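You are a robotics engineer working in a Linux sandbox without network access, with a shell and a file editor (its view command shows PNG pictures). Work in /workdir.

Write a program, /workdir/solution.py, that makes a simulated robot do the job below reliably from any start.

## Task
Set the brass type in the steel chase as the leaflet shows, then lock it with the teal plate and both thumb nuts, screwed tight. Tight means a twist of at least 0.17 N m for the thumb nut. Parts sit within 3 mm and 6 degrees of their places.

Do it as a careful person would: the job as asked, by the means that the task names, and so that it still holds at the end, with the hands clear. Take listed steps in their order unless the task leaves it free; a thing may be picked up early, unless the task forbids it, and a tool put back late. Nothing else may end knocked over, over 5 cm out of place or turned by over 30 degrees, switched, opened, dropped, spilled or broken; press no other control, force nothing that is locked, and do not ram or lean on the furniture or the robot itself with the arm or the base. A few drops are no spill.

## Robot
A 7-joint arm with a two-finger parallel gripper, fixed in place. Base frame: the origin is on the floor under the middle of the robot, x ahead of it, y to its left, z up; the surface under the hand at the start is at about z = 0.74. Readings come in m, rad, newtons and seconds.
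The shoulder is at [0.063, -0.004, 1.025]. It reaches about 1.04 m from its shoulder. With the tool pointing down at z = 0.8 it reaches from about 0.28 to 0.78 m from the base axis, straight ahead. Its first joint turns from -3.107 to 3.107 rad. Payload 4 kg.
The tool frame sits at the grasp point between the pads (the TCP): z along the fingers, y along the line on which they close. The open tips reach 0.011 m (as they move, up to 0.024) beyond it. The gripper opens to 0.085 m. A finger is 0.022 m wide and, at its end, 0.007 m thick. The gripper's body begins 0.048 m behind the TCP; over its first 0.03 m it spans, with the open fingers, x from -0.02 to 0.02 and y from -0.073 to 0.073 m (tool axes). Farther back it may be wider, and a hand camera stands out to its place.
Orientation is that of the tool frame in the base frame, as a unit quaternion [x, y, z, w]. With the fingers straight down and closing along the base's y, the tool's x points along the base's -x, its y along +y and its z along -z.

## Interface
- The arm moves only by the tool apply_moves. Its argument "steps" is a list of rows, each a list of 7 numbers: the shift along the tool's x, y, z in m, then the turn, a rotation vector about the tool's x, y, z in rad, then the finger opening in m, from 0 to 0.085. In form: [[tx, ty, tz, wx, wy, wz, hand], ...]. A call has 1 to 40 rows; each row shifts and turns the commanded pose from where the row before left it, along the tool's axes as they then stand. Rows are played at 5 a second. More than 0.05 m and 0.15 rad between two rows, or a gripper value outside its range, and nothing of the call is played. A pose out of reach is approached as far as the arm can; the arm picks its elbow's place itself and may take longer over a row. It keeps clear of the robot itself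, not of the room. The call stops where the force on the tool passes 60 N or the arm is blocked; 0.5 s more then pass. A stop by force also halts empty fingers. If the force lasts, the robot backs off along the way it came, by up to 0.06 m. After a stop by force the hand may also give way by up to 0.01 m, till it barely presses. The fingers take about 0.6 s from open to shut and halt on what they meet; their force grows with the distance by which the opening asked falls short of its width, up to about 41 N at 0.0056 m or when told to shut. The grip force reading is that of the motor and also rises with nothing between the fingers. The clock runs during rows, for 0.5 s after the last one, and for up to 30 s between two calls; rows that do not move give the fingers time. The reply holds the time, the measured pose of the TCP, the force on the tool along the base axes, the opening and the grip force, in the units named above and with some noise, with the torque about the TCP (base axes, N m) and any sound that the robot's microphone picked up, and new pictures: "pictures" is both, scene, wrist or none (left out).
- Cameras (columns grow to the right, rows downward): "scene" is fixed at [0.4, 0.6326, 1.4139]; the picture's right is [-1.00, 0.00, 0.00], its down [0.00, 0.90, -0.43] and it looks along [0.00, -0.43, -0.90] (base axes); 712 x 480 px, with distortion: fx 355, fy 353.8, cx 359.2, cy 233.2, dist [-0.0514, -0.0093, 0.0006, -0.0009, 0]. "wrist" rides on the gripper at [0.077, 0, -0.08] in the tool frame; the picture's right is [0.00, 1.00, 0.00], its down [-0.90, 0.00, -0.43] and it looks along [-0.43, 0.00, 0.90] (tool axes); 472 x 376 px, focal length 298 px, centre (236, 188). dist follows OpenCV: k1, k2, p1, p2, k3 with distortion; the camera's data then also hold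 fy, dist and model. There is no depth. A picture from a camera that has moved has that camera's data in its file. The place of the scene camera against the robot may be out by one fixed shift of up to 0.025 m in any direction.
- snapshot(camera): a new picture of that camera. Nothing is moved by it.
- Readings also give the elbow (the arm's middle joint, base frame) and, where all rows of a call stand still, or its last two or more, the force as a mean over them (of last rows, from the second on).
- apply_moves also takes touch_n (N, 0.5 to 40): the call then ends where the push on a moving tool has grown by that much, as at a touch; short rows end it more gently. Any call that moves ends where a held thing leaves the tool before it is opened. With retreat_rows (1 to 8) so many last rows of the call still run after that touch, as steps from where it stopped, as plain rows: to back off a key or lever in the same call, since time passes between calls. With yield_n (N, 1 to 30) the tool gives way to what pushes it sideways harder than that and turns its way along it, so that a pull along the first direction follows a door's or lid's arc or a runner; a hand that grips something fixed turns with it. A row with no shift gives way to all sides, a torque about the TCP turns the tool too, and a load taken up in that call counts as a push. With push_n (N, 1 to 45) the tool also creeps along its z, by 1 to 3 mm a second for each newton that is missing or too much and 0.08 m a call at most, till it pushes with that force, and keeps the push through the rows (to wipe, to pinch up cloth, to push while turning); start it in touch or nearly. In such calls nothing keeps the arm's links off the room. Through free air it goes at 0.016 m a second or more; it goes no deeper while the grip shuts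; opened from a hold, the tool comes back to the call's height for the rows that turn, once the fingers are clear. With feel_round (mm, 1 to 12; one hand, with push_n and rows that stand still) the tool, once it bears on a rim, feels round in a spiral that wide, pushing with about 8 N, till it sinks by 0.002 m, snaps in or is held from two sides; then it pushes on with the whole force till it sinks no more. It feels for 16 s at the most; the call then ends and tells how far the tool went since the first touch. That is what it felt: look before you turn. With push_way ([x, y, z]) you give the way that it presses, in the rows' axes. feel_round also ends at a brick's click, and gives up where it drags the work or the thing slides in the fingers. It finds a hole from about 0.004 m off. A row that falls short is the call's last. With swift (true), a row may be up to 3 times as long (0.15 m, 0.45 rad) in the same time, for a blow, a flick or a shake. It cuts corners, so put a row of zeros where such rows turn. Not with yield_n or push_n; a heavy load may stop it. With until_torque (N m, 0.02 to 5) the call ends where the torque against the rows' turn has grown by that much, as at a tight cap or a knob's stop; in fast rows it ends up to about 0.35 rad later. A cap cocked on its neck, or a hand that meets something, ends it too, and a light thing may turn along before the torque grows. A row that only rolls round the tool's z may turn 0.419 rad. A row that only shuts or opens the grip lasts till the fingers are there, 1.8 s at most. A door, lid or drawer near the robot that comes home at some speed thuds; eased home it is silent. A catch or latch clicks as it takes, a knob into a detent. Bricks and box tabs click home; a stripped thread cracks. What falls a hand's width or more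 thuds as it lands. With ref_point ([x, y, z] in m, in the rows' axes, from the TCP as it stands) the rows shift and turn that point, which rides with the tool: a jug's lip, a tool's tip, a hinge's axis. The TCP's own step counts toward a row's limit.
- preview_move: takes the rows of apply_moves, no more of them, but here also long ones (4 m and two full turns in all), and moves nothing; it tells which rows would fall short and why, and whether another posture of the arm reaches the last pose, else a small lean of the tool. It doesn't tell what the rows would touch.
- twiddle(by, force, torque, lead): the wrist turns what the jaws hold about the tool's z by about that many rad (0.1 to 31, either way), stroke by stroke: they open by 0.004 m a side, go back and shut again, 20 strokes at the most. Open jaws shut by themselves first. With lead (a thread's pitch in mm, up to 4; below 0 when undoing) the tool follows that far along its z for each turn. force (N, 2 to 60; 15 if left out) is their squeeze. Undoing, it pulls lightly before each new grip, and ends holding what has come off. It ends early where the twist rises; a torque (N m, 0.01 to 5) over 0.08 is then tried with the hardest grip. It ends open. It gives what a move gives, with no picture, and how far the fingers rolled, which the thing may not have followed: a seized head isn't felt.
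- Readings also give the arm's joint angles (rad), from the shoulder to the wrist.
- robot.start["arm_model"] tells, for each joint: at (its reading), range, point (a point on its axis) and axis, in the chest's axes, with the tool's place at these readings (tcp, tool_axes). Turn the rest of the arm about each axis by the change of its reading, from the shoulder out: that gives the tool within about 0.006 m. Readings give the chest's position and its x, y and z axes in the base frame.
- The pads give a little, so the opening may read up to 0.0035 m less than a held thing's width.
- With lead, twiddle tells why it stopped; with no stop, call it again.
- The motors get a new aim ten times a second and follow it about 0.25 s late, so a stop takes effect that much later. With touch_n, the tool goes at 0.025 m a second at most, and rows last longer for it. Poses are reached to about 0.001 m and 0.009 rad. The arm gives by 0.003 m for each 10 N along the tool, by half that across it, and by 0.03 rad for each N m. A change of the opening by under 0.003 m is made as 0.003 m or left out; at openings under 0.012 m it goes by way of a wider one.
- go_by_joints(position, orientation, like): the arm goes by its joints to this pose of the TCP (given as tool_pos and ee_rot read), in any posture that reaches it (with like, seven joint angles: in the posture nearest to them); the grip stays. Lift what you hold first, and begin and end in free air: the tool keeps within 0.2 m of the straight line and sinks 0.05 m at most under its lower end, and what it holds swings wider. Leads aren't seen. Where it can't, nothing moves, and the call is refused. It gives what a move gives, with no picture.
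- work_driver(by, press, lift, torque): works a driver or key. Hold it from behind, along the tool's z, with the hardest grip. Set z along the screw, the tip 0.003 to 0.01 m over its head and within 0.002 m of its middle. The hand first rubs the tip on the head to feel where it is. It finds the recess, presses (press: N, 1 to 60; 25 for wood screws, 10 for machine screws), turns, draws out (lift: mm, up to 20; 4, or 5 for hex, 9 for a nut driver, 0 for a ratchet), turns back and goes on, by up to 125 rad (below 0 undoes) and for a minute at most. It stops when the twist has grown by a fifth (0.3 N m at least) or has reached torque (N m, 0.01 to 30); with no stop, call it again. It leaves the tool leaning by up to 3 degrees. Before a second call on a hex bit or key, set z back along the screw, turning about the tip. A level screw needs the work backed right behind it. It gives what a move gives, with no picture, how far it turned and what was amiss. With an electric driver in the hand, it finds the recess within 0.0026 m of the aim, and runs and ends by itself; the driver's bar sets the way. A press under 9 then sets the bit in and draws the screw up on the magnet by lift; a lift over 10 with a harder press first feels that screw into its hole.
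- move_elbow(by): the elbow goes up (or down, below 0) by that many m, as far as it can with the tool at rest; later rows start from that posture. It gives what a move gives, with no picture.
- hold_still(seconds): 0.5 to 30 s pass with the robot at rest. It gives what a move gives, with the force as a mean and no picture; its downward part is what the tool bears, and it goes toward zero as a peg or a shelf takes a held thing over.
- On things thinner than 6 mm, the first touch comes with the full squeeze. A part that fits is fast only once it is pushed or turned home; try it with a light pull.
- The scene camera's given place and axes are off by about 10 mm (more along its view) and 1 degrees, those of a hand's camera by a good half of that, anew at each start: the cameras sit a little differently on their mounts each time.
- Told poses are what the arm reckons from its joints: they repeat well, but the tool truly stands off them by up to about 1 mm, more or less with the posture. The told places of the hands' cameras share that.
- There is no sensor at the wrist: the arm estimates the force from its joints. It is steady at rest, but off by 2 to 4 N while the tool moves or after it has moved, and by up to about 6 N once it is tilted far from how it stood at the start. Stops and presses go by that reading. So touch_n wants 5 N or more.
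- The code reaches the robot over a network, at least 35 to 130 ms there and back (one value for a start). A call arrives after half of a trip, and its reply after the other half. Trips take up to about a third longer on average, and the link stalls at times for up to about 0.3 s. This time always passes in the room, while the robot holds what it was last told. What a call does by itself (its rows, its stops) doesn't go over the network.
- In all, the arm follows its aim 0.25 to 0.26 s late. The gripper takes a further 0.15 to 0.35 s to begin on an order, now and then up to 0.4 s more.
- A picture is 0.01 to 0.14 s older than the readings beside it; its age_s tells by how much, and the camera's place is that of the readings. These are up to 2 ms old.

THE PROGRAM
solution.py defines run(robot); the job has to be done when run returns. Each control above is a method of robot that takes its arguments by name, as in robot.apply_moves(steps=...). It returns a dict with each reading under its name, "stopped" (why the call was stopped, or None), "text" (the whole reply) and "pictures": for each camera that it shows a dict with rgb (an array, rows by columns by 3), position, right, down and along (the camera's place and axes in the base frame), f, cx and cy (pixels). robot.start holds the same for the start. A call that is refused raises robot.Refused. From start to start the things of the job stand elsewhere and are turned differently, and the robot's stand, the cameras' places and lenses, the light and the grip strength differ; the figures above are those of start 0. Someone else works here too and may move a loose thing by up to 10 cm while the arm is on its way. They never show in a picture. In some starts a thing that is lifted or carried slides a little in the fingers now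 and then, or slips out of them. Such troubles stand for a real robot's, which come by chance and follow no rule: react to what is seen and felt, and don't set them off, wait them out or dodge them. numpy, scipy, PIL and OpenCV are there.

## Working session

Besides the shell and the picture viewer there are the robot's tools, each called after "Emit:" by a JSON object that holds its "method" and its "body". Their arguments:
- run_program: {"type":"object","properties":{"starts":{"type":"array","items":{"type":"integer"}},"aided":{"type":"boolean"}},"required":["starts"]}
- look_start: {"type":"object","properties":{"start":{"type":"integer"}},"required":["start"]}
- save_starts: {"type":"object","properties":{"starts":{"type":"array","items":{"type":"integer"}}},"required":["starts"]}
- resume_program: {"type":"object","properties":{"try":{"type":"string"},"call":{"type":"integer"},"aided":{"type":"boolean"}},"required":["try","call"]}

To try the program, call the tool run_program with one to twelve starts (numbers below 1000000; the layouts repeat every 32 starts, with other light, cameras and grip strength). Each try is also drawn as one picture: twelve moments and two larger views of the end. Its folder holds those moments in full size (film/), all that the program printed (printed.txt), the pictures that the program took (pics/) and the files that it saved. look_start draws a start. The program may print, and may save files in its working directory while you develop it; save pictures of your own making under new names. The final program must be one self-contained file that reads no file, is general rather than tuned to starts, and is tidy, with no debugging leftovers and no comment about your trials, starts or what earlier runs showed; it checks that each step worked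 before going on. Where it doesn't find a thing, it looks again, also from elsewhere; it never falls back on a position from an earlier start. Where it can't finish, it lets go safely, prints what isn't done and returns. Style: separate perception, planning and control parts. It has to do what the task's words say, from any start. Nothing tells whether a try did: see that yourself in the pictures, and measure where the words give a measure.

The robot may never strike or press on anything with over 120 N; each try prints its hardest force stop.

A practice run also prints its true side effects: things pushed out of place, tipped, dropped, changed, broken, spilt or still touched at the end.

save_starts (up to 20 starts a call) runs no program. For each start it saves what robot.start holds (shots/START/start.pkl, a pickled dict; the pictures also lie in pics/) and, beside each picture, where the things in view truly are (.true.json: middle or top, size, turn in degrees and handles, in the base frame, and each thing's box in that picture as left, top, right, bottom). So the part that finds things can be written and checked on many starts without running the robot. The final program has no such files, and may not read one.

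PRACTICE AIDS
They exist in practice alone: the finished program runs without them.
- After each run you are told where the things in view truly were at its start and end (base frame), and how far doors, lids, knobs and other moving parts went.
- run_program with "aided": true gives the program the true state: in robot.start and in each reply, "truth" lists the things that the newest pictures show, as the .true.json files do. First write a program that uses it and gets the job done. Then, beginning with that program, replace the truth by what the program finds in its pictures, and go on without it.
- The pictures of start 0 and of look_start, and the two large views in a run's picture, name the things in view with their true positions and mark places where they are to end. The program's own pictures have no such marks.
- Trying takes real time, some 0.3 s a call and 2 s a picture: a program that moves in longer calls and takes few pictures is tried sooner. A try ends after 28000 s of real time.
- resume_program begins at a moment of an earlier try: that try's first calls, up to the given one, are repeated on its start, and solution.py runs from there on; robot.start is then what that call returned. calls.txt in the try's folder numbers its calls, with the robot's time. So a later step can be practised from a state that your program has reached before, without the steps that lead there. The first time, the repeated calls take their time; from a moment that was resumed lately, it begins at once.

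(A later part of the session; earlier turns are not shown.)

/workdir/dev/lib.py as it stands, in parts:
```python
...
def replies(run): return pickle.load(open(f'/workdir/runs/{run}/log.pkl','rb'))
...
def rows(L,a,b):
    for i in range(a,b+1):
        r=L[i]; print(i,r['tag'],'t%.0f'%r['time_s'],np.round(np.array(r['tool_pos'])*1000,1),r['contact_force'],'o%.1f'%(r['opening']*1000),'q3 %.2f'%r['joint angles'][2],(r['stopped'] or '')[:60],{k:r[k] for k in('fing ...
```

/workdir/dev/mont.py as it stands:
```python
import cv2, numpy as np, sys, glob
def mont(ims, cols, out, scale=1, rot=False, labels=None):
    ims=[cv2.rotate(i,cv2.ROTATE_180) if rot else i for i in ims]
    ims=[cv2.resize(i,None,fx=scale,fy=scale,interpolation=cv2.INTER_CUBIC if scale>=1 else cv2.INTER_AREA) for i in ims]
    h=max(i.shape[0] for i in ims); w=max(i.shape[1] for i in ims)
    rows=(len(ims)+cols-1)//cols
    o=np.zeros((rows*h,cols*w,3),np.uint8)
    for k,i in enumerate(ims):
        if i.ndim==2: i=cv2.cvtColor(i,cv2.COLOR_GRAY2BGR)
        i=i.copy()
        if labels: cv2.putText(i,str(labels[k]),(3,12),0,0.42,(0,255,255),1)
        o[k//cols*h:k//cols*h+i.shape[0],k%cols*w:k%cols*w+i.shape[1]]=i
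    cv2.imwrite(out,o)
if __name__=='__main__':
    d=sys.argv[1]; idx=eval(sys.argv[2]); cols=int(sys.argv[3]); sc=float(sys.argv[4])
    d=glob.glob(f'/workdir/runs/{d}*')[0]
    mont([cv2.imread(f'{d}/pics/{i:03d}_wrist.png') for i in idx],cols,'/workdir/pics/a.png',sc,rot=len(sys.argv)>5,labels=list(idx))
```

```bash
cd /workdir; cat src/e_parts.py | head -330
```

```text
# =============================================================================
# Perception: finding the parts
# =============================================================================

class Part:
    """A part where it was last seen. A die whose glyph was not legible has only a stand-in kind.

    flat tells that it rests on one of its faces, handled how often the robot has stood it down.
    """

    def __init__(self, kind, T, score=0.0, known=True):
        self.kind, self.T, self.score, self.known = kind, T, score, known
        self.flat = False
        self.handled = 0

    @property
    def p(self):
        return self.T[:3, 3]

    @property
    def box(self):
        return self.T, self.kind.half

    @property
    def corners(self):
        return carry(self.T, CORNERS * self.kind.half)

    @property
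    def uprightness(self):
        """1 where it stands as it will in the chase, 0 on its side, -1 upside down."""
        return round(max(T[2, 2] for T in self.poses()))

    def poses(self):
        """All the poses that look the same."""
        return [self.T @ pose(R) for R in self.kind.turns]

    def is_double_of(self, other):
        """Whether both are too close together to be two things."""
        stacked = abs(self.p[2] - other.p[2]) > 0.014 and not self.kind.name == other.kind.name == "nut"
        return distance_across(self.p, other.p) < 0.011 and not stacked

    def at(self, T):
        twin = copy.copy(self)
        twin.T = T
        return twin

    def fit(self, views, slack, **options):
        """The part moved onto its edges in the pictures, and the share of them that was found."""
        edges = self.kind.edges if self.known else self.kind.outline
        T, share = fit_edges(views, self.T, edges, self.kind.blocks(), slack, **options)
        return self.at(T), share


class Evidence:
    """The agreement maps of a view, without the pixels that known things account for."""

    def __init__(self, view, bench):
        self.view = bench.prepare(view)
        self.free = view.seen.copy()
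        self.stack = None

    def account_for(self, part):
        """Blank a part out. What lies on the plate stays, as its colour tells it from that."""
        rest = np.ones_like(self.free)
        paint(self.view, rest, part.corners, 0.0)
        if part.kind.material == TEAL:
            rest[self.view.agreement[[BRASS, WOOD, FACE]].max(0) > 0.5] = 1
        self.free *= rest
        self.stack = None

    def maps(self):
        """All maps in one tall image with blank borders; its second channel marks usable pixels."""
        if self.stack is None:
            both = np.stack([self.view.agreement * self.free, np.broadcast_to(self.free, self.view.agreement.shape)], -1)
            self.stack = np.vstack(np.pad(both, ((0, 0), (1, 1), (1, 1), (0, 0))))
        return self.stack

    def layer(self, image):
        return np.dstack([image * self.free, self.free])

    def partness(self):
        return self.layer(self.view.agreement[[BRASS, WOOD, FACE]].max(0))


def project_many(view, points, Rs, ps):
    """The pixels of a shape's points for many poses at once."""
    R = (view.T[:3, :3].T @ Rs).astype(np.float32)
    t = ((ps - view.eye) @ view.T[:3, :3]).astype(np.float32)
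    c = R @ points.T.astype(np.float32) + t[:, :, None]
    scale = np.float32(view.camera.focal) / np.maximum(c[:, 2], 1e-3)
    return c[:, 0] * scale + np.float32(view.camera.centre[0]), c[:, 1] * scale + np.float32(view.camera.centre[1])


def skin_scores(skin, Rs, ps, evidence):
    """For each pose: the area that agrees with the pictures less that which does not, and the area seen."""
    points, normals, areas, kinds = skin
    sums = np.zeros((len(Rs), 2))
    for e in evidence:
        rows, columns = e.free.shape
        to_eye = np.einsum("bji,bj->bi", Rs, e.view.eye - ps)
        facing = to_eye @ normals.T / np.linalg.norm(to_eye, axis=1, keepdims=True)
        front = facing.max(0, initial=0) > 0
        if not front.any():
            continue
        u, v = project_many(e.view, points[front], Rs, ps)
        v = np.clip(v + 1, 0, rows + 1) + (kinds[front] * (rows + 2)).astype(np.float32)
        values = cv2.remap(e.maps(), np.clip(u + 1, 0, columns + 1), v, cv2.INTER_LINEAR)
        weights = np.clip(facing[:, front], 0, None) * areas[front] / np.linalg.norm(e.view.eye - ps[0])
        sums += (weights[:, None] @ values)[:, 0]
    return sums.T


def climb(score, T, spread, rounds=7, count=160):
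    """Search round a pose for the highest score; spread gives the shifts and turns to begin with."""
    random = np.random.default_rng(0)
    mean, root = np.zeros(6), np.diag(spread)
    for _ in range(rounds):
        steps = mean + random.standard_normal((count, 6)) @ root
        steps[0] = mean
        scores = score(turn(steps[:, 3:]) @ T[:3, :3], T[:3, 3] + steps[:, :3])
        best = steps[np.argsort(-scores)[:count // 7]]
        root = np.linalg.cholesky(0.75 * np.cov(best.T) + 0.25 * root.T @ root + 1e-14 * np.eye(6)).T
        mean = best.mean(0)
    T = pose(turn(mean[3:]) @ T[:3, :3], T[:3, 3] + mean[:3])
    return T, float(score(T[None, :3, :3], T[None, :3, 3])[0])


class GlyphMatch:
    """Correlates a die's glyph, as it would look from each view near a given pose, with the pictures."""

    CELL = 0.6 * MM

    def __init__(self, kind, T, evidence):
        self.terms = []
        nx, ny = (kind.half[:2] / self.CELL).astype(int)
        x, y = np.meshgrid(np.arange(-nx, nx + 1) * self.CELL, np.arange(-ny, ny + 1) * self.CELL)
        points = np.stack([x, y, np.full(x.shape, kind.half[2])], -1)
        for e in evidence:
            to_eye = carry(inverse(T), e.view.eye) - kind.half[2] * UP
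            distance = np.linalg.norm(to_eye)
            if to_eye[2] < 0.4 * distance:
                continue
            lag = to_eye[:2] / to_eye[2] * RELIEF
            top, middle, foot = [self.stencil(kind, x.shape, k * lag) for k in (0, 0.5, 1)]
            look = np.maximum(top, 0.25 * np.maximum(middle, foot))
            look = cv2.GaussianBlur(look, (0, 0), 0.6 * distance / e.view.camera.focal / self.CELL)
            used = (abs(points[..., :2] - lag) < kind.half[:2] - 0.7 * MM).all(-1) | (top > 0.5)
            pixels = e.view.project(carry(T, points))
            clear = sample(e.free, pixels, border=cv2.BORDER_CONSTANT) > 0.9
            if (clear & used).sum() > 0.7 * used.sum():
                used &= clear
                look = look[used] - look[used].mean()
                weight = used.sum() * self.CELL ** 2 * to_eye[2] / distance ** 2
                self.terms.append((e.view, points[used], look / np.linalg.norm(look), weight))
        self.weight = sum(term[3] for term in self.terms)

    @classmethod
    def stencil(cls, kind, shape, offset):
        fine = np.zeros((shape[0] * 4, shape[1] * 4), np.uint8)
        middle = np.array(fine.shape[::-1]) / 2 - 0.5
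        loops = [(((np.array(loop) * MM + offset) * 4 / cls.CELL + middle) * 16).astype(np.int32) for loop in kind.glyph]
        cv2.fillPoly(fine, loops, 255, shift=4)
        return cv2.resize(fine, shape[::-1], interpolation=cv2.INTER_AREA).astype(np.float32) / 255

    def __call__(self, Rs, ps):
        total = np.zeros(len(Rs))
        for view, points, look, weight in self.terms:
            values = cv2.remap(view.light, *project_many(view, points, Rs, ps), cv2.INTER_LINEAR)
            values -= values.mean(1, keepdims=True)
            total += weight * (values @ look) / (np.linalg.norm(values, axis=1) + 1e-6)
        return total / max(self.weight, 1e-9)


def polish(kind, T, evidence, spread, rounds=6):
    """The best pose near T by colours and glyph. Returns it, its score and the glyph's correlation."""
    match = GlyphMatch(kind, T, evidence) if kind.glyph else None
    weight = 2.0 * match.weight if match else 0.0

    def score(Rs, ps):
        total = skin_scores(kind.fine_skin, Rs, ps, evidence)[0]
        return total + weight * (match(Rs, ps) - 0.6) if weight else total

    T, value = climb(score, T, spread, rounds, 100)
    return T, value, float(match(T[None, :3, :3], T[None, :3, 3])[0]) if weight else None


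def read_die(stand_in, T, evidence):
    """Tell which die this is and which way its glyph points, where a view shows its face."""
    names = ["border"] if stand_in.name == "border" else [name for name in GLYPHS if name != "border"]
    steps = np.array(list(itertools.product(np.arange(-2, 3) * 1.2 * MM, np.arange(-2, 3) * 1.2 * MM, (-0.2, -0.1, 0, 0.1, 0.2))))
    spins = turn(steps[:, 2:] * UP)
    facing = sorted(evidence, key=lambda e: -T[:3, 2] @ (e.view.eye - T[:3, 3]) / np.sum((e.view.eye - T[:3, 3]) ** 2))
    readings = []
    for name in names:
        kind = KINDS[name]
        for quarter in range(0, 4 // len(kind.turns), 2 if name == "border" else 1):
            start = T @ pose(rot_z(quarter * np.pi / 2))
            match = GlyphMatch(kind, start, facing[:2])
            if match.terms:
                Rs, ps = start[:3, :3] @ spins, carry(start, steps * (1, 1, 0))
                scores = match(Rs, ps)
                readings.append((scores.max(), kind, pose(Rs[scores.argmax()], ps[scores.argmax()])))
    readings.sort(key=lambda reading: -reading[0])
    fits = [(kind, *polish(kind, start, evidence, freely(0.8 * MM, 0.06)))
            for score, kind, start in readings[:4] if score > max(0.5, readings[0][0] - 0.15)]
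    fits = [fit for fit in fits if fit[3] is not None and fit[3] > 0.7]
    if not fits:
        return None
    kind, T, score, _ = max(fits, key=lambda fit: fit[2])
    return Part(kind, T, score)


def face_contrast(kind, T, evidence):
    """How strongly light and dark mix where a die in this pose has its face: about 0 on a plain side, 1 at most."""
    cells = np.array(list(itertools.product(np.linspace(-0.75, 0.75, 12), repeat=2)))
    points = carry(T, np.c_[cells * kind.half[:2], np.full(len(cells), kind.body[1][2])])
    contrasts = [0.0]
    for e in evidence:
        to_eye, pixels = e.view.eye - points[0], e.view.project(points)[None]
        usable = sample(e.partness()[..., 0], pixels, border=cv2.BORDER_CONSTANT) > 0.3
        if to_eye @ T[:3, 2] > 0.25 * np.linalg.norm(to_eye) and usable.mean() > 0.4:
            dark, bright = np.percentile(sample(e.view.light, pixels)[usable], (12, 80))
            contrasts.append(1 - dark / (bright + 1))
    return max(contrasts)


def find_face(part, evidence):
    """A die whose glyph was not read, turned so that its face is on the side that shows one, or else hidden."""
    kind, views = part.kind, [e.view for e in evidence]
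    middle = shift(z=-RELIEF / 2)
    body = part.fit(views, freely(2 * MM, 0.2), reaches=(6, 4, 3))[0].T @ middle
    sides = [body @ pose(R) @ inverse(middle) for R in kind.rests]
    contrasts = [face_contrast(kind, T, evidence) for T in sides]
    T = sides[np.argmax(contrasts)] if max(contrasts) > 0.55 else min(sides, key=lambda T: T[2, 2])
    guesses = [("border", 0)] if kind.name == "border" else itertools.product("TKO", (0, np.pi / 2))
    twins = [Part(KINDS[name], T @ pose(rot_z(angle)), part.score, known=False) for name, angle in guesses]
    best = max((twin.fit(views, freely(2 * MM, 0.2), reaches=(6, 4, 3, 2)) for twin in twins), key=lambda fit: fit[1])[0]
    return read_die(best.kind, best.T, evidence) or best


def read_nut(spot, evidence, bench):
    """The nut near a spot if the pictures show its dark bore in a bright ring, else None."""
    kind, views = KINDS["nut"], [e.view for e in evidence]
    rings = np.array([(x, y, 0) for r in (1.8, 4.8, 8) for x, y in arc(0, 0, r * MM, r * MM, 0, 315, 8)])

    def contrast(Rs, ps):
        lights = [cv2.remap(v.light, *project_many(v, rings, Rs, ps), cv2.INTER_LINEAR) for v in views]
        ratios = [light[:, :8].mean(1) / (np.sort(light[:, 8:])[:, :4].mean(1) + 1) for light in lights]
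        return 1 - np.minimum(ratios, 1.5).mean(0)

    span = np.arange(-12, 12.1, 1.2) * MM
    heights = np.arange(0.011, bench.ground(spot[None])[0] - bench.table + 0.028, 3 * MM)
    ps = (*spot[:2], bench.table) + np.array(list(itertools.product(span, span, heights)))
    start = pose(p=ps[contrast(np.tile(np.eye(3), (len(ps), 1, 1)), ps).argmax()])
    top, score = climb(contrast, start, np.array([MM] * 3 + [0] * 3), 4)
    if score < 0.45:
        return None
    leans = [np.zeros(3)] + [0.33 * level(a) for a in np.radians(np.arange(0, 360, 60))]
    guesses = [Part(kind, top @ pose(turn(lean)) @ shift(z=-kind.half[2])) for lean in leans]
    nut, share = max((guess.fit(views, freely(2 * MM, 0.15)) for guess in guesses), key=lambda fit: fit[1])
    return nut if share > 0.35 else None


def streaks(part, views, covers):
    """How strongly the sides of a block show streaks that run along its y."""
    steps, strengths = np.linspace(-0.8, 0.8, 14), []
    for view, axis, sign in itertools.product(views, (0, 2), (-1, 1)):
        local = np.zeros((14, 14, 3))
        local[..., 1], local[..., 2 - axis], local[..., axis] = steps, steps[:, None], sign
        points, to_eye = carry(part.T, local * part.kind.half), view.eye - part.p
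        pixels = view.project(points)
        if (sign * part.T[:3, axis] @ to_eye > 0.4 * np.linalg.norm(to_eye) and view.inside(pixels).all()
                and not hidden(points.reshape(-1, 3), view.eye, covers + view.fingers()).any()):
            light = np.log(sample(cv2.GaussianBlur(view.rgb[..., :2].sum(-1), (0, 0), 1), pixels) + 8)
            near, far = [profile - np.polyval(np.polyfit(steps, profile, 1), steps)
                         for profile in (light[:, :7].mean(1), light[:, 7:].mean(1))]
            strengths.append(np.mean(near * far))
    return np.median(strengths or [0.0])


def by_grain(spacer, views, covers):
    """The pose of a spacer, whose section is square: the more upright one, unless the grain says otherwise."""
    twins = (spacer, spacer.at(spacer.T @ pose(rot_x(np.pi / 2))))
    upright, rolled = sorted(twins, key=lambda twin: -abs(twin.T[2, 2]))
    is_rolled = streaks(rolled, views, covers) > 0.0015 and streaks(upright, views, covers) < 0.0012
    return rolled.T if is_rolled else upright.T


def rough_poses(kind, rest, spot, evidence, bench):
    """The best of many poses in which a kind of part could rest near a spot."""
    offsets = np.linspace(-1, 1, 7) * (0.024 if kind.name == "border" else 0.008)
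    steps = np.array(list(itertools.product(offsets, offsets, np.radians(np.arange(0, 180, 15)))))
    ps = (spot + steps) * (1, 1, 0)
    ps[:, 2] = bench.ground(ps) + abs(rest[2]) @ kind.half
    Rs = turn(steps[:, 2:] * UP) @ rest
    scores = skin_scores(kind.coarse_skin, Rs, ps, evidence)[0]
    return scores.max(), pose(Rs[scores.argmax()], ps[scores.argmax()])


def doubt_of(kind, T, evidence):
    """What a guess has to make up for by its size alone."""
    return 0.4 * skin_scores(kind.coarse_skin, T[None, :3, :3], T[None, :3, 3], evidence)[1, 0]


def identify(spot, evidence, bench):
    """The die, spacer or nut that best explains the pictures round a spot."""
    guesses = [(*rough_poses(KINDS[name], rest, spot, evidence, bench), KINDS[name])
               for name in ("K", "border", "spacer") for rest in KINDS[name].rests]
    guesses.sort(key=lambda guess: -guess[0])
    fits = []
    for score, T, kind in guesses[:7]:
        if score > max(0.5 * guesses[0][0], 0):
            spread = freely(0.012 * max(kind.size) ** 0.4, 0.003 / max(kind.size))
            spread[3:5] = 0.003 / min(kind.size[:2])
            fits.append((kind, *climb(lambda Rs, ps: skin_scores(kind.coarse_skin, Rs, ps, evidence)[0], T, spread)))
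    parts = []
    fits = sorted(((score - doubt_of(kind, T, evidence), kind, T) for kind, T, score in fits), key=lambda fit: -fit[0])
    likely = [fit for fit in fits[:4] if fit[0] >= fits[0][0] - 0.4 * abs(fits[0][0])]
    likely += [fit for fit in fits[len(likely):] if fit[1].name == "border" and fit[2][2, 2] > 0.8]
    for score, kind, T in likely:
        part = read_die(kind, T, evidence) if kind.glyph else None
        if part is None:
            T, score, _ = polish(kind, T, evidence, freely(MM, 0.05))
            part = Part(kind, T, score, known=not kind.glyph)
        parts.append(part)
    best = max(parts, key=lambda part: part.score - doubt_of(part.kind, part.T, evidence), default=None)
    if best is None:
        return read_nut(spot, evidence, bench)
```

```bash
cd /workdir; cat src/e_parts.py | tail -n +331; cat dev/lib.py
```

```text
    return best if best.known else read_nut(best.p, evidence, bench) or find_face(best, evidence)


def settle(part, evidence, bench):
    """Sharpen a part's pose, and lay it exactly flat if it rests on one of its faces."""
    views = [e.view for e in evidence]
    part = part.fit(views, freely(2 * MM, 0.1), reaches=(4, 3, 2, 2))[0]
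    flat = part.at(squared_to(part.T, UP))
    sway = abs(part.corners - flat.corners)[:, 2].max()
    grounds = np.unique(bench.ground(np.vstack([part.corners, part.p])))
    bottom = flat.corners[:, 2].min()
    ground = grounds[abs(grounds - bottom).argmin()]
    doubt = 1 if part.known else 2
    if sway > (3 if len(grounds) == 1 else 1.2) * MM * doubt or abs(ground - bottom) > 2.5 * MM * doubt:
        return part
    flat.T[2, 3] += ground - bottom
    flat.flat = True
    return flat.fit(views, levelly(2 * MM, 0.1), reaches=(3, 2))[0]


def agreement_of(part, evidence, covers=()):
    """How well the part's outline, where no cover hides it, is filled with its colours: from -1 to 1."""
    skin, sums = part.kind.fine_skin, np.zeros((2, 1))
    for e in evidence:
        clear = ~hidden(carry(part.T, skin[0]), e.view.eye, covers)
        sums += skin_scores([column[clear] for column in skin], part.T[None, :3, :3], part.p[None], [e])
    return float(sums[0, 0] / (sums[1, 0] + 1e-9))


def nearest_evidence(evidence, point, count=6):
    seeing = [e for e in evidence if e.view.sees(point, 5)]
    return sorted(seeing, key=lambda e: np.linalg.norm(e.view.eye - point))[:count]


def from_above(maps, pixels):
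    """The mean of the views' maps, each a value and a weight, on a grid."""
    sums = sum(sample(m, p, border=cv2.BORDER_CONSTANT) for m, p in zip(maps, pixels))
    return sums[..., 0] / (sums[..., 1] + 0.3)


def read_plate(T, evidence, bench):
    """The plate near a pose, turned so that its holes are where the pictures show them, and how well it fits."""
    kind = KINDS["plate"]
    T, score, _ = polish(kind, T, evidence, freely(4 * MM, 0.06), 10)
    holes = [(HOLE_X + dx * MM, s * STUD_Y + dy * MM, kind.half[2])
             for s in (-1, 1) for dx in (-2, 0, 2) for dy in (-2, 0, 2)]

    def tealness(side):
        return sum(sample(e.layer(e.view.agreement[TEAL] - 1)[..., 0], e.view.project(carry(side.T, holes))[None]).sum()
                   for e in evidence)

    part = settle(min((Part(kind, T @ pose(rot_z(a)), score) for a in (0, np.pi)), key=tealness), evidence, bench)
    return part, part.fit([e.view for e in evidence], freely(0.3 * MM, 0.005), reaches=(2,))[1]


def leaning_plates(T, evidence):
    """The best few poses for a plate that leans on something or lies on top of it, near pose T."""
    skin = KINDS["plate"].coarse_skin
    starts = [T @ pose(rot_x(tip) @ rot_y(lean), height * UP) for height in (0.008, 0.025)
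              for tip, lean in ((0, 0), (0.25, 0), (-0.25, 0), (0, 0.5), (0, -0.5), (0, 1.0), (0, -1.0))]
    fits = [climb(lambda Rs, ps: skin_scores(skin, Rs, ps, evidence)[0], start, freely(7 * MM, 0.15), 10)
            for start in starts]
    return [T for T, _ in sorted(fits, key=lambda fit: -fit[1])[:3]]


def find_plate(evidence, bench, around=None, radius=0.0):
    """The plate, or None."""
    grid = bench.grid(2 * MM, bench.table + 0.013, around, radius + 0.07)
    teal = from_above([e.layer(e.view.agreement[TEAL]) for e in evidence], [e.view.project(grid) for e in evidence])
    _, labels, stats, _ = cv2.connectedComponentsWithStats((teal > 0.2).astype(np.uint8))
    for label in 1 + np.nonzero((stats[1:, cv2.CC_STAT_AREA] > 300) & (stats[1:, cv2.CC_STAT_AREA] < 2600))[0]:
        middle, size, degrees = cv2.minAreaRect(grid[labels == label][:, :2] / np.float32(MM))
        spot = np.array([middle[0] * MM, middle[1] * MM, bench.table + 0.008])
        near = nearest_evidence(evidence, spot)
        if not near or around is not None and distance_across(spot, around) > radius:
            continue
        T = pose(rot_z(np.radians(degrees + 90 * (size[0] > size[1]))), spot)
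        fits = [read_plate(T, near, bench)]
        if fits[0][1] < 0.8:
            fits += [read_plate(start, near, bench) for start in leaning_plates(T, near)]
        part, share = max(fits, key=lambda fit: fit[1])
        if share > 0.3 and agreement_of(part, near) > 0.5:
            return part
    return None


def too_big(partness):
    """Where a map from above shows patches that have the parts' colours but are far larger than they."""
    def cores(mask, width):
        return cv2.morphologyEx(mask.astype(np.uint8), cv2.MORPH_OPEN, np.ones((width, width)), borderValue=0)

    _, patches = cv2.connectedComponents((partness > 0.1).astype(np.uint8))
    large = np.isin(patches, patches[cores(partness > 0.1, 25) > 0])
    return cv2.dilate(cores(partness > -0.3, 31) | large, np.ones((9, 9)))


def find_parts(views, bench, loose, fitted, around=None, radius=0.0):
    """The parts that the views show besides the known loose and fitted ones, all over the bench or round a point."""
    evidence = [Evidence(view, bench) for view in views]
    for e, part in itertools.product(evidence, loose + fitted):
        e.account_for(part)
    parts = []

    def take(part):
        parts.append(part)
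        for e in evidence:
            e.account_for(part)

    plate = find_plate(evidence, bench, around, radius)
    if plate is not None:
        take(plate)
    bench = copy.copy(bench)
    bench.boards = bench.boards + [part.box for part in loose + fitted + parts if part.kind.name == "plate"]
    grid = bench.grid(2 * MM, bench.table + 0.014, around, radius + 0.08)
    grid[..., 2] = np.maximum(grid[..., 2], bench.ground(grid) + 0.008)
    pixels = [e.view.project(grid).astype(np.float32) for e in evidence]

    def partness():
        return cv2.GaussianBlur(from_above([e.partness() for e in evidence], pixels), (0, 0), 1.5)

    untried = 1 - too_big(partness())
    if around is not None:
        untried[np.linalg.norm(grid[..., :2] - around[:2], axis=-1) > radius] = 0
    for _ in range(45):
        _, strength, _, (i, j) = cv2.minMaxLoc(partness() * untried)
        if strength < 0.2:
            break
        cv2.circle(untried, (i, j), 4, 0, -1)
        near = nearest_evidence(evidence, grid[j, i])
        part = identify(grid[j, i].astype(float), near, bench) if len(near) > 1 else None
        if part is None or any(part.is_double_of(other) for other in loose + fitted + parts):
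            continue
        if agreement_of(part, near) > (0.2 if part.known and part.kind.material == BRASS else 0.45):
            take(settle(part, near, bench))
    return parts


def confirm(part, views, bench, others, slack, axes=np.eye(3)):
    """The part as fresh pictures show it near where it is thought to be, or None if it is not there."""
    evidence = [Evidence(view, bench) for view in views]
    if not part.known:
        return part if agreement_of(part, evidence) > 0.3 else None
    covers = [other.box for other in others if np.linalg.norm(other.p - part.p) < 0.1] + chase_boxes(bench.chase)[1:]
    seen, share = part.fit(views, slack, covers=covers, reaches=(6, 4, 3, 2), axes=axes)
    match = GlyphMatch(part.kind, seen.T, evidence) if part.kind.glyph else None
    if match and match.terms:
        good = match(seen.T[None, :3, :3], seen.p[None])[0] > 0.65
    else:
        good = share > 0.35 and agreement_of(seen, evidence, covers) > 0.2
    if good and len(views) == 1:
        seen = seen.at(pose(seen.T[:3, :3], part.p + doubt_distance(seen.p - part.p, views[0].eye - part.p, slack, axes)))
    return seen if good else None


def doubt_distance(step, ray, slack, axes):
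    """The likeliest true shift for one seen in a single picture, which tells little along its ray."""
    along = np.outer(ray, ray) / (ray @ ray)
    sureness = (np.eye(3) - along) / (0.15 * MM) ** 2 + along / (2 * MM) ** 2
    return np.linalg.solve(sureness + axes @ np.diag(slack[:3] ** -2.0) @ axes.T, sureness @ step)


class World:
    """The bench, the loose parts on it and the state of the places in the chase, by their numbers.

    doubted are places that want a close look, started the nuts that stand on their studs but are not tight.
    """

    def __init__(self, bench):
        self.bench = bench
        self.loose = []
        self.filled, self.doubted, self.started = set(), set(), {}
        self.setbacks = []

    @property
    def chase(self):
        return self.bench.chase

    def open_places(self):
        return [number for number in range(len(PLACES)) if number not in self.filled]

    def in_place(self, number):
        kind, T = PLACES[number]
        return Part(kind, self.chase @ T)

    def fitted(self):
        return [self.in_place(number) for number in sorted(self.filled)] + list(self.started.values())

    def parts(self, without=None):
        return [part for part in self.loose if part is not without] + self.fitted()

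    def part_at(self, point, radius):
        near = [part for part in self.loose if distance_across(part.p, point) < radius]
        return min(near, key=lambda part: distance_across(part.p, point), default=None)

    def setbacks_near(self, T):
        """How often something has failed at about this tool pose."""
        return sum(np.linalg.norm(T[:3, 3] - failed[:3, 3]) < 0.012 and np.trace(T[:3, :3].T @ failed[:3, :3]) > 2.9
                   for failed in self.setbacks)

    def sits_in(self, part, number):
        """Whether a part stands as it should in a place."""
        errors = inverse(self.in_place(number).T) @ np.array(part.poses())
        return any(np.all(abs(error[:3, 3]) < PLACE_SLACK) and np.linalg.norm(turn_vector(error[:3, :3])) < PLACE_TURN
                   for error in errors)

    def is_locked(self, number):
        """Whether a filled place is held fast by the parts that were fitted after it."""
        later = NUTS if number == PLATE else [PLATE] if number < PLATE else []
        return number in self.filled and any(other in self.filled or other in self.started for other in later)

    def check_place(self, number, views):
        """Take in what the views show of a place."""
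        home = self.in_place(number)
        others = [part for part in self.fitted() if not part.is_double_of(home)]
        slack = levelly(2 * MM, 0.05) if len(views) == 1 else freely(MM, 0.015)
        if number in NUTS:
            guesses = [home.at(shift(z=height * MM) @ home.T) for height in (0, 3, 6)]
            home = max((guess.fit(views, slack) for guess in guesses), key=lambda fit: fit[1])[0]
        seen = confirm(home, views, self.bench, others, slack)
        good = seen is not None and self.sits_in(seen, number)
        self.started.pop(number, None)
        if number in self.filled and not good:
            self.filled.remove(number)
            self.doubted.add(number)
        if number in NUTS and number not in self.filled and seen is not None:
            self.started[number] = seen
        elif good:
            self.filled.add(number)

    def update(self, views, around=None, radius=0.0):
        """Replace what was known round a point, or all over the bench, by what the views show."""
        def is_near(point):
            return around is None or distance_across(point, around) <= radius

        numbers = [number for number in range(len(PLACES)) if is_near(self.in_place(number).p)]
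        if numbers:
            self.refit_chase([view for view in views if view.sees(self.bench.middle, -100)], levelly(MM, 0.01))
        for number in numbers:
            seeing = [view for view in views if view.sees(self.in_place(number).p)]
            if len(seeing) > 1 and not self.is_locked(number):
                self.check_place(number, seeing)
        stay = [part for part in self.loose
                if not is_near(part.p) and not any(part.is_double_of(other) for other in self.fitted())]
        found = find_parts(views, self.bench, stay, self.fitted(), around, radius)
        before, self.loose = self.loose, stay + found
        for part in found:
            part.handled = max((old.handled for old in before if distance_across(old.p, part.p) < 0.012), default=0)
            if part.kind.name == "spacer":
                covers = [other.box for other in self.parts(part)] + chase_boxes(self.chase)
                part.T = by_grain(part, views if part.handled < 3 else [], covers)

    def refit_chase(self, views, slack, held=()):
        """Move the chase onto its edges in fresh pictures. Returns whether they were found."""
        if not views:
            return False
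        covers = [(part.T, part.kind.half + 1.5 * MM) for part in [*self.parts(), *held]]
        middle = shift(*CHASE_MIDDLE)
        points, ways, numbers = CHASE_EDGES
        blocks = [np.array(block) - CHASE_MIDDLE for block in CHASE_BLOCKS]
        T, share = fit_edges(views, self.chase @ middle, (points - CHASE_MIDDLE, ways, numbers), blocks,
                             slack, covers, (6, 4, 3, 2, 2))
        if share > 0.5:
            self.bench.chase = T @ inverse(middle)
        return share > 0.5
"""Load the pieces of src/ into one namespace for offline work."""
import glob, pickle, sys, time, os
sys.path.insert(0,'/workdir/dev')
for _f in sorted(glob.glob('/workdir/src/[a-z]_*.py')): exec(compile(open(_f).read(),_f,'exec'),globals())
from mont import mont
np.set_printoptions(precision=3,suppress=True,linewidth=200)
def replies(run): return pickle.load(open(f'/workdir/runs/{run}/log.pkl','rb'))
def views_of(run,cam=None):
    R=[r for r in replies(run) if r.get('pictures') and 'wrist' in r['pictures']]
    cam=cam or Camera(R[0]['pictures']['wrist']); V=[]
    for r in R:
        v=View(r,cam); v.tag=r.get('tag'); v.truth=r.get('truth'); V.append(v)
    return V,cam
def crop(v,p,half=0.03,size=200,gain=1):
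    p=np.array(p); c=v.project(p); r=half*v.camera.focal/((p-v.eye)@v.T[:3,2]); k=2*r/size
    A=np.array([[k,0,c[0]-r+k/2],[0,k,c[1]-r+k/2]])
    im=cv2.warpAffine(np.clip(v.rgb[...,::-1]*gain,0,255).astype(np.uint8),A,(size,size),flags=cv2.INTER_CUBIC|cv2.WARP_INVERSE_MAP)
    def pen(P,col=(0,255,0)):
        for u in (v.project(P)-A[:,2])/k:
            if abs(u).max()<5000: cv2.circle(im,(int(u[0]*16),int(u[1]*16)),5,col,-1,cv2.LINE_AA,4)
    return im,pen
def mosaic(V,xs,ys,z):
    X,Y=np.meshgrid(xs,ys); P=np.stack([X,Y,0*X+z],-1); best=np.full(X.shape,-1e9); out=np.zeros(X.shape+(3,),np.float32)
    for v in V:
        uv=v.project(P); ok=v.inside(uv)&~hidden(P.reshape(-1,3),v.eye,v.fingers(.004)).reshape(X.shape)
        sc=np.where(ok,-np.hypot(X-v.eye[0],Y-v.eye[1]),-1e10); m=sc>best; best[m]=sc[m]; out[m]=sample(v.rgb,uv)[m]
    return out[...,::-1].clip(0,255).astype(np.uint8).copy()
def data009(s):
    M,f,C,tr=pickle.load(open('/workdir/dev/cal009.pkl','rb'))[s]; V,cam=views_of(f'009_start{s}'); cam.mount,cam.focal=M,f
    for v in V: v.mount_at(M)
    return V,cam,C,tr
S009=(0,1,9,11,15,17,18,27,45,62)
def short(n): return n.split()[1].upper() if n.startswith('letter') else {'locking plate':'plate','thumb nut':'nut'}.get(n,n.split()[0])
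def bench009(s):
    V,cam,C,tr=data009(s); O=[v for v in V if v.tag in('over','tall')]; Sv=[v for v in V if v.tag=='survey']
    cam.table_colour=table_colour(Sv); B=Bench(C,find_leaflet(O,C[2,3]-CHASE_BASE)); B.find_boards(Sv)
    return V,Sv,B,tr
def show_part(part,v,size=150,gain=1.3):
    im,pen=crop(v,part.p,max(.024,max(part.kind.size)*.65),size,gain); P=carry(part.T,part.kind.edges[0])
    pen(P[~hidden(P,v.eye,[box(a,b,part.T) for a,b in part.kind.blocks()])]); return im
def compare(parts,tr,verbose=True):
    left=list(parts); out=[]
    for t in tr:
        n=short(t['name']); c=np.array(t['centre']); p=min(parts,key=lambda p:np.linalg.norm(p.p-c)); d=(p.p-c)*1000
        if np.linalg.norm(d)>10: out.append(f'MISSING {n} {c}'); continue
        if p in left: left.remove(p)
        yaw=min(abs(np.degrees(wrap(heading(T)-np.radians(t['yaw'])))) for T in p.poses() ); tl=np.degrees(p.tilt)
        bad=(p.known and p.kind.name!=n) or (not p.known and t['tilt']<45) or np.abs(d).max()>1.7 or (t['tilt']<45 and yaw>4) or abs(tl-t['tilt'])>5
        if bad or verbose>1: out.append(f"{n}->{p.kind.name}{'' if p.known else '?'} d{d.round(1)} yaw {yaw:.0f} tilt {tl:.0f}/{t['tilt']}")
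    return out,left
Part.tilt=property(lambda s:min(np.arccos(np.clip(T[2,2],-1,1)) for T in s.poses()))
def world009(s):
    B,P=pickle.load(open(f'/workdir/dev/world{s}.pkl','rb')); W=World(B)
    for n,T,k,f in P: p=Part(KINDS[n],T,0,k); p.flat=f; W.loose.append(p)
    return W
def load_run(run):
    L=replies(run); S=pickle.load(open(f'/workdir/runs/{run}/states.pkl','rb')); return L,S
def state_at(S,call):
    k=max(c for c in S if c<=call); s=pickle.loads(S[k]); cam=Camera.__new__(Camera); cam.__dict__.update(s['cam'])
    b=Bench.__new__(Bench); b.__dict__.update(s['bench']); w=World(b); w.filled=s['filled']; w.setbacks=s['setbacks']
    for n,T,kn,f,h in s['loose']: p=Part(KINDS[n],T,0,kn); p.flat,p.handled=f,h; w.loose.append(p)
    w.started={n:Part(KINDS['nut'],T) for n,T in s.get('started',{}).items()}
    return w,cam
def views_in(L,cam,a,b,base=0): return [View(r,cam) for r in L[a-base:b+1-base] if r.get('pictures') and 'wrist' in r['pictures']]
def bgr(v,g=1): return np.clip(v.rgb[...,::-1]*g,0,255).astype(np.uint8).copy()
def rows(L,a,b):
    for i in range(a,b+1):
        r=L[i]; print(i,r['tag'],'t%.0f'%r['time_s'],np.round(np.array(r['tool_pos'])*1000,1),r['contact_force'],'o%.1f'%(r['opening']*1000),'q3 %.2f'%r['joint angles'][2],(r['stopped'] or '')[:60],{k:r[k] for k in('fingers rolled','strokes','the tool went since the first touch') if k in r} or '')
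```

```bash
cd /workdir; tail -25 runs/018_start28/dev.txt | cut -c1-220; grep -n "travelling" runs/018_start19/dev.txt | head -3; grep -B6 -A3 -m2 "travelling" runs/018_start19/dev.txt | cut -c1-330
```

```text
#392  hover [ 0.5 -0.1  0. ] [ 0.  -0.   0.4] lean 0 spare 12
#396  took w20.1 [0.6 0.  0.6] [ 0.  -0.2  0. ] F [-0.8  1.  -1.1]
#398    STOP bring stopped in row 11: the held thing left the tool; the commanded pose is now the measured one F [0.4, 0.5, 0.5] p [511.5  66.4 822.6]
#399  MISHAP the U slipped out of the fingers
#399  search [511.5  66.3 822.6]
#408  check 7 True [ 0.2  0.5 -0.5] [ 0.3 -0.2  0.2]
#408  check 8 True [ 0.1  0.5 -0.1] [-0.2 -0.1 -0.1]
#408   found ['O?@[489 119 751] t180f', 'star@[586 145 757] t0f']
#408 == place 9 U cpu 85
#416  check 2 True [0.6 0.4 0.8] [-0.1 -0.1 -0.5]
#416  check 7 True [0.6 0.3 0.2] [ 0.1  0.1 -0. ]
#416  check 8 True [0.4 0.4 0.6] [ 0.1 -0.4  0.1]
#416  examine U@[613  12 763] t0 -> None d 
#416 == place 9 U cpu 86
#425  examine O?@[489 119 751] t180f -> O?@[489 120 750] t90f d [-0.2  1.  -1.1]
#428  hover [0. 0. 0.] [0. 0. 0.] lean 0 spare 15
#432  took w20.1 [-0.5  0.  -0.6] [-0.   0.5  0. ] F [ 0.4  0.1 -1.5]
#434  let go F [-0.3  0.2  4.5] p [487.5 134.  770.4]
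#436  put O?@[486 134 750] t90f lean 0
#436 == place 9 U cpu 89
#445  examine O?@[486 134 750] t90f -> T?@[487 134 753] t90 d [ 1.  -0.1  2.8]
#447  hover [0. 0. 0.] [0. 0. 0.] lean 32 spare 15
#451  took w20.1 [ 0.3  0.  -0.1] [ 0.  0. -0.] F [ 0.8  0.2 -2.5]
#452    STOP None stopped in row 12: the force on the tool changed by as much as was asked; the commanded pose now lies on the row's line, as far along as the tool got F [1.1, 0.3, 1.2] p [499.1 138.5 772.5]
#452  let go F [1.1 0.3 1.2] p [499.1 138.5 772.5]
101:#409  MISHAP the arm was stopped while travelling
106:#419  MISHAP the arm was stopped while travelling
111:#429  MISHAP the arm was stopped while travelling
#396  let go F [-2.2 -0.8  5. ] p [600.4 280.8 773.6]
#398  put U@[592 297 758] t0f lean 50
#398 == place 9 U cpu 75
#404    SHORT out of reach, approached as far as the arm can row 4 (row 4: joint 1 at its end (1 is at the shoulder); short by 0.002 m and 0.122 rad)
#407  examine U@[592 297 758] t0f -> U@[591 297 758] t0f d [-0.5 -0.1  0. ]
#409    SHORT out of reach, approached as far as the arm can row 17 (row 17: joint 1 at its end (1 is at the shoulder); short by 0.002 m and 0.07 rad)
#409  MISHAP the arm was stopped while travelling
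#409 == place 9 U cpu 77
#414    SHORT out of reach, approached as far as the arm can row 7 (row 7: joint 1 at its end (1 is at the shoulder); short by 0.002 m and 0.14 rad)
#417  examine U@[591 297 758] t0f -> U@[592 297 758] t0f d [0.1 0.1 0. ]
#419    SHORT out of reach, approached as far as the arm can row 2 (row 2: joint 1 at its end (1 is at the shoulder); short by 0.008 m and 0.122 rad)
#419  MISHAP the arm was stopped while travelling
#419 == place 9 U cpu 78
#424    SHORT out of reach, approached as far as the arm can row 4 (row 4: joint 1 at its end (1 is at the shoulder); short by 0.002 m and 0.105 rad)
#427  examine U@[592 297 758] t0f -> U@[592 297 758] t0f d [-0.   0.1 -0. ]
```

```bash
cd /workdir/dev; cat > /tmp/a.py <<'E'
from lib import *
L=replies('018_start28'); rows(L,445,len(L)-1)
print(L[452]['text'][:600])
L=replies('018_start19')
for i in list(range(385,432))+list(range(505,530)): print(i,L[i]['tag'],np.round(L[i]['joint angles'],2),np.round(L[i]['tool_pos'],3), [k for k in L[i] if 'out of' in k] and 'X' or '')
E
cp /tmp/a.py t60.py; python3 t60.py; tail -5 ../runs/018_start28/calls.txt | cut -c1-400; cat ../runs/018_start28/printed.txt
```

```text
445 examine t835 [447.   98.5 832.3] [1.3, -0.2, -0.4] o85.1 q3 0.25  
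446 hover_over t844 [499.6 137.7 813.5] [1.4, -0.1, 0.6] o35.3 q3 -0.11  
447 hover_over t845 [499.5 137.6 813.2] [1.2, 0.1, 0.2] o35.3 q3 -0.11  
448 take t847 [499.3 138.6 772.2] [2.1, 0.5, 0.8] o35.3 q3 -0.11  
449 take t849 [499.4 138.7 772.7] [2.1, 0.4, 0.8] o20.1 q3 -0.11  
450 take t850 [499.4 138.2 787.6] [2.3, 0.9, -1.6] o20.1 q3 -0.11  
451 take t851 [499.4 138.2 815.8] [0.8, 0.2, -2.5] o20.1 q3 -0.11  
452 None t854 [499.1 138.5 772.5] [1.1, 0.3, 1.2] o20.1 q3 -0.10 stopped in row 12: the force on the tool changed by as much  
453 let_go t856 [499.  138.5 772.5] [1.5, 0.0, 0.6] o28.5 q3 -0.10  
454 None t857 [499.2 138.2 813.4] [0.5, -0.1, -2.1] o28.5 q3 -0.10  
455 None t859 [479.7 -24.5 989.6] [0.8, 0.0, -1.6] o28.5 q3 -0.01  
time_s: 854.4
tool_pos: [0.4991, 0.1385, 0.7725]
ee_rot: [0.946, 0.166, -0.276, 0.044]
contact_force: [1.1, 0.3, 1.2]
wrist_torque: [-0.16, 0.15, -0.04]
opening: 0.0201
finger_force: 24.4
joint angles: [0.264, 1.094, -0.105, 1.11, 0.089, 1.508, -0.023]
elbow: [0.422, 0.0921, 1.2179]
joints allow a turn about the tool's z of: [3.665, -3.665]
chest position: [-0.0001, 0.0002, 1.0248]
chest axes: [[1.0, 0.0, 0.0], [0.0, 1.0, 0.0], [0.0, 0.0, 1.0]]
stopped in row 12: the force on the tool changed by as much as was asked; the commanded pose now lies on the row's line, as far along as the tool got
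385 examine [ 0.56  0.75 -0.13  1.67  0.73  0.5   1.88] [0.577 0.296 0.817] 
386 hover_over [ 1.22  0.87  0.73  1.92  1.04 -0.04  1.25] [0.576 0.296 0.812] 
387 hover_over [ 1.22  0.87  0.73  1.92  1.04 -0.04  1.25] [0.577 0.296 0.813] 
388 take [ 1.28  1.02  0.83  1.93  0.95 -0.18  1.24] [0.577 0.296 0.775] 
389 take [ 1.28  1.02  0.83  1.93  0.96 -0.18  1.24] [0.577 0.296 0.775] 
390 take [ 1.26  0.96  0.8   1.93  0.99 -0.13  1.24] [0.576 0.295 0.789] 
391 take [ 1.21  0.85  0.71  1.92  1.05 -0.02  1.25] [0.577 0.295 0.817] 
392 raise_elbow [ 1.2   0.84  0.68  1.92  0.18 -0.01  2.13] [0.576 0.296 0.817] X
393 put_down [1.2  0.75 0.69 1.91 0.22 0.08 2.14] [0.576 0.296 0.857] 
394 put_down [2.13 0.1  1.85 2.36 0.62 0.17 2.26] [0.467 0.097 0.989] 
395 put_down [ 2.9  -1.38  2.17  0.93  0.13  1.34  1.82] [0.601 0.281 0.814] 
396 put_down [ 2.91 -1.45  2.17  0.9   0.16  1.33  1.85] [0.6   0.281 0.774] 
397 let_go [ 2.91 -1.45  2.17  0.9   0.17  1.33  1.85] [0.6   0.281 0.774] 
398 put_down [ 2.9  -1.4   2.14  0.92  0.16  1.35  1.81] [0.6   0.281 0.808] 
399 examine [ 2.9  -1.4   2.14  0.92  0.16  1.36  1.8 ] [0.6   0.281 0.81 ] 
400 raise_elbow [ 3.03 -1.27  2.62  0.91 -0.31  1.39  2.05] [0.6   0.282 0.811] X
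401 examine [ 3.06 -1.12  1.93  1.59  1.38  1.16  0.69] [0.581 0.286 0.818] 
402 examine [ 3.06 -1.12  1.93  1.59  1.38  1.16  0.69] [0.581 0.286 0.817] 
403 raise_elbow [ 3.06 -1.12  1.93  1.59  1.38  1.16  0.69] [0.581 0.286 0.818] X
404 examine [ 3.06 -1.35  1.62  1.44  1.5   1.51  0.36] [0.583 0.288 0.818] X
405 raise_elbow [ 3.06 -1.33  1.64  1.44  1.48  1.49  0.36] [0.584 0.288 0.818] X
406 examine [ 2.93 -1.26  1.73  1.6   1.39  1.17 -2.49] [0.577 0.294 0.817] 
407 examine [ 2.93 -1.26  1.73  1.6   1.39  1.17 -2.48] [0.577 0.294 0.817] 
408 raise_elbow [ 3.02 -1.    2.13  1.59  1.04  0.84 -2.32] [0.577 0.294 0.818] 
409 hover_over [ 3.06 -1.34  1.68  1.32  1.34  1.45 -0.04] [0.589 0.293 0.812] X
410 raise_elbow [ 3.06 -1.33  1.68  1.32  1.34  1.45 -0.04] [0.589 0.293 0.813] X
411 examine [ 2.95 -1.17  1.86  1.59  1.27  1.06 -2.44] [0.576 0.294 0.818] 
412 examine [ 2.95 -1.17  1.86  1.59  1.27  1.06 -2.44] [0.576 0.293 0.818] 
413 raise_elbow [ 3.06 -0.96  2.22  1.58  0.94  0.79 -2.25] [0.576 0.293 0.818] X
414 examine [ 3.06 -1.38  1.58  1.3   1.38  1.54 -1.52] [0.585 0.294 0.819] X
415 raise_elbow [ 3.06 -1.34  1.65  1.3   1.32  1.48 -1.51] [0.585 0.294 0.819] X
416 examine [ 3.02 -1.34  1.62  1.59  1.6   1.45  0.66] [0.581 0.286 0.818] 
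417 examine [ 3.02 -1.34  1.62  1.59  1.6   1.45  0.66] [0.581 0.286 0.818] 
418 raise_elbow [ 3.06 -1.12  1.92  1.59  1.37  1.16  0.69] [0.581 0.286 0.818] 
419 hover_over [ 3.06 -1.34  1.65  1.41  1.46  1.48  0.77] [0.588 0.288 0.815] X
420 raise_elbow [ 3.06 -1.33  1.66  1.41  1.44  1.47  0.77] [0.588 0.289 0.815] X
421 examine [ 3.02 -1.3   1.68  1.59  1.55  1.4   0.66] [0.581 0.286 0.818] 
422 examine [ 3.02 -1.3   1.68  1.59  1.55  1.4   0.66] [0.581 0.286 0.818] 
423 raise_elbow [ 3.06 -1.12  1.93  1.58  1.37  1.16  0.7 ] [0.581 0.286 0.818] X
424 examine [ 3.06 -1.32  1.66  1.44  1.46  1.47  0.34] [0.584 0.288 0.818] X
425 raise_elbow [ 3.06 -1.32  1.66  1.44  1.46  1.47  0.34] [0.584 0.288 0.819] X
426 examine [ 2.93 -1.23  1.77  1.59  1.35  1.14 -2.48] [0.577 0.292 0.818] 
427 examine [ 2.93 -1.23  1.77  1.59  1.35  1.14 -2.47] [0.577 0.292 0.818] 
428 raise_elbow [ 3.05 -0.96  2.21  1.58  0.94  0.79 -2.26] [0.577 0.293 0.818] 
429 hover_over [ 3.06 -1.42  1.54  1.32  1.46  1.56 -0.02] [0.589 0.293 0.813] X
430 raise_elbow [ 3.06 -1.33  1.68  1.32  1.34  1.45  0.01] [0.589 0.293 0.814] X
431 examine [ 2.95 -1.15  1.88  1.59  1.26  1.04 -2.43] [0.576 0.293 0.818] 
505 raise_elbow [ 3.06 -1.34  1.66  1.29  1.31  1.48 -1.51] [0.585 0.293 0.819] X
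506 examine [ 3.02 -1.33  1.63  1.59  1.59  1.44  0.66] [0.581 0.286 0.818] 
507 examine [ 3.02 -1.34  1.63  1.59  1.59  1.44  0.66] [0.582 0.286 0.818] 
508 raise_elbow [ 3.06 -1.12  1.92  1.59  1.37  1.16  0.7 ] [0.581 0.287 0.819] 
509 hover_over [ 3.06 -1.34  1.65  1.41  1.46  1.48  0.79] [0.587 0.29  0.814] X
510 raise_elbow [ 3.06 -1.33  1.66  1.41  1.45  1.47  0.79] [0.587 0.29  0.814] X
511 examine [ 3.02 -1.3   1.68  1.59  1.56  1.4   0.66] [0.581 0.286 0.818] 
512 examine [ 3.02 -1.3   1.68  1.59  1.56  1.4   0.66] [0.581 0.286 0.818] 
513 raise_elbow [ 3.06 -1.12  1.94  1.59  1.36  1.15  0.7 ] [0.581 0.286 0.818] X
514 examine [ 3.06 -1.38  1.58  1.44  1.52  1.55  0.34] [0.584 0.288 0.818] X
515 raise_elbow [ 3.06 -1.33  1.65  1.44  1.47  1.48  0.35] [0.584 0.289 0.819] X
516 examine [ 2.93 -1.24  1.76  1.59  1.36  1.15 -2.47] [0.576 0.292 0.818] 
517 examine [ 2.93 -1.24  1.76  1.59  1.36  1.15 -2.47] [0.577 0.293 0.818] 
518 raise_elbow [ 3.05 -0.97  2.2   1.59  0.95  0.8  -2.27] [0.577 0.293 0.818] 
519 hover_over [ 3.06 -1.35  1.66  1.32  1.36  1.47 -0.07] [0.589 0.294 0.813] X
520 raise_elbow [ 3.06 -1.35  1.66  1.32  1.36  1.47 -0.06] [0.589 0.294 0.813] X
521 examine [ 3.06 -1.25  1.69  1.28  1.25  1.48 -0.02] [0.59  0.292 0.853] 
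522 examine [ 2.46 -0.98  1.33  1.75  0.97  1.59 -0.02] [0.469 0.098 0.99 ] 
523 go_by_joints [ 0.23  0.32  0.    1.66 -0.    1.16  0.01] [0.469 0.097 0.989] 
524 examine [ 0.57  0.76  0.19  1.57 -0.42  0.61 -1.25] [0.578 0.293 0.818] 
525 examine [ 0.57  0.76  0.19  1.57 -0.42  0.61 -1.25] [0.578 0.293 0.818] 
526 examine [ 0.48  1.05 -0.08  0.88  0.07  1.37 -0.03] [0.592 0.296 0.82 ] 
527 examine [ 0.48  1.05 -0.08  0.89  0.07  1.37 -0.04] [0.592 0.296 0.82 ] 
528 examine [ 0.35  0.79 -0.35  1.55  0.6   0.67  1.12] [0.581 0.286 0.818] 
529 examine [ 0.35  0.79 -0.35  1.55  0.6   0.67  1.11] [0.581 0.286 0.818] 
451 851.2 s apply_moves
452 854.4 s apply_moves
453 856.0 s apply_moves
454 857.3 s apply_moves
455 859.1 s apply_moves
Trouble: the A is not where it was seen
Trouble: the T slipped out of the fingers
Trouble: the U slipped out of the fingers
Giving up: row 3 steps farther than a row can; nothing moved
Not in place: U, O, Y, leaf, spacer, border, star, border, plate, nut, nut
calls 456 cpu 93
```

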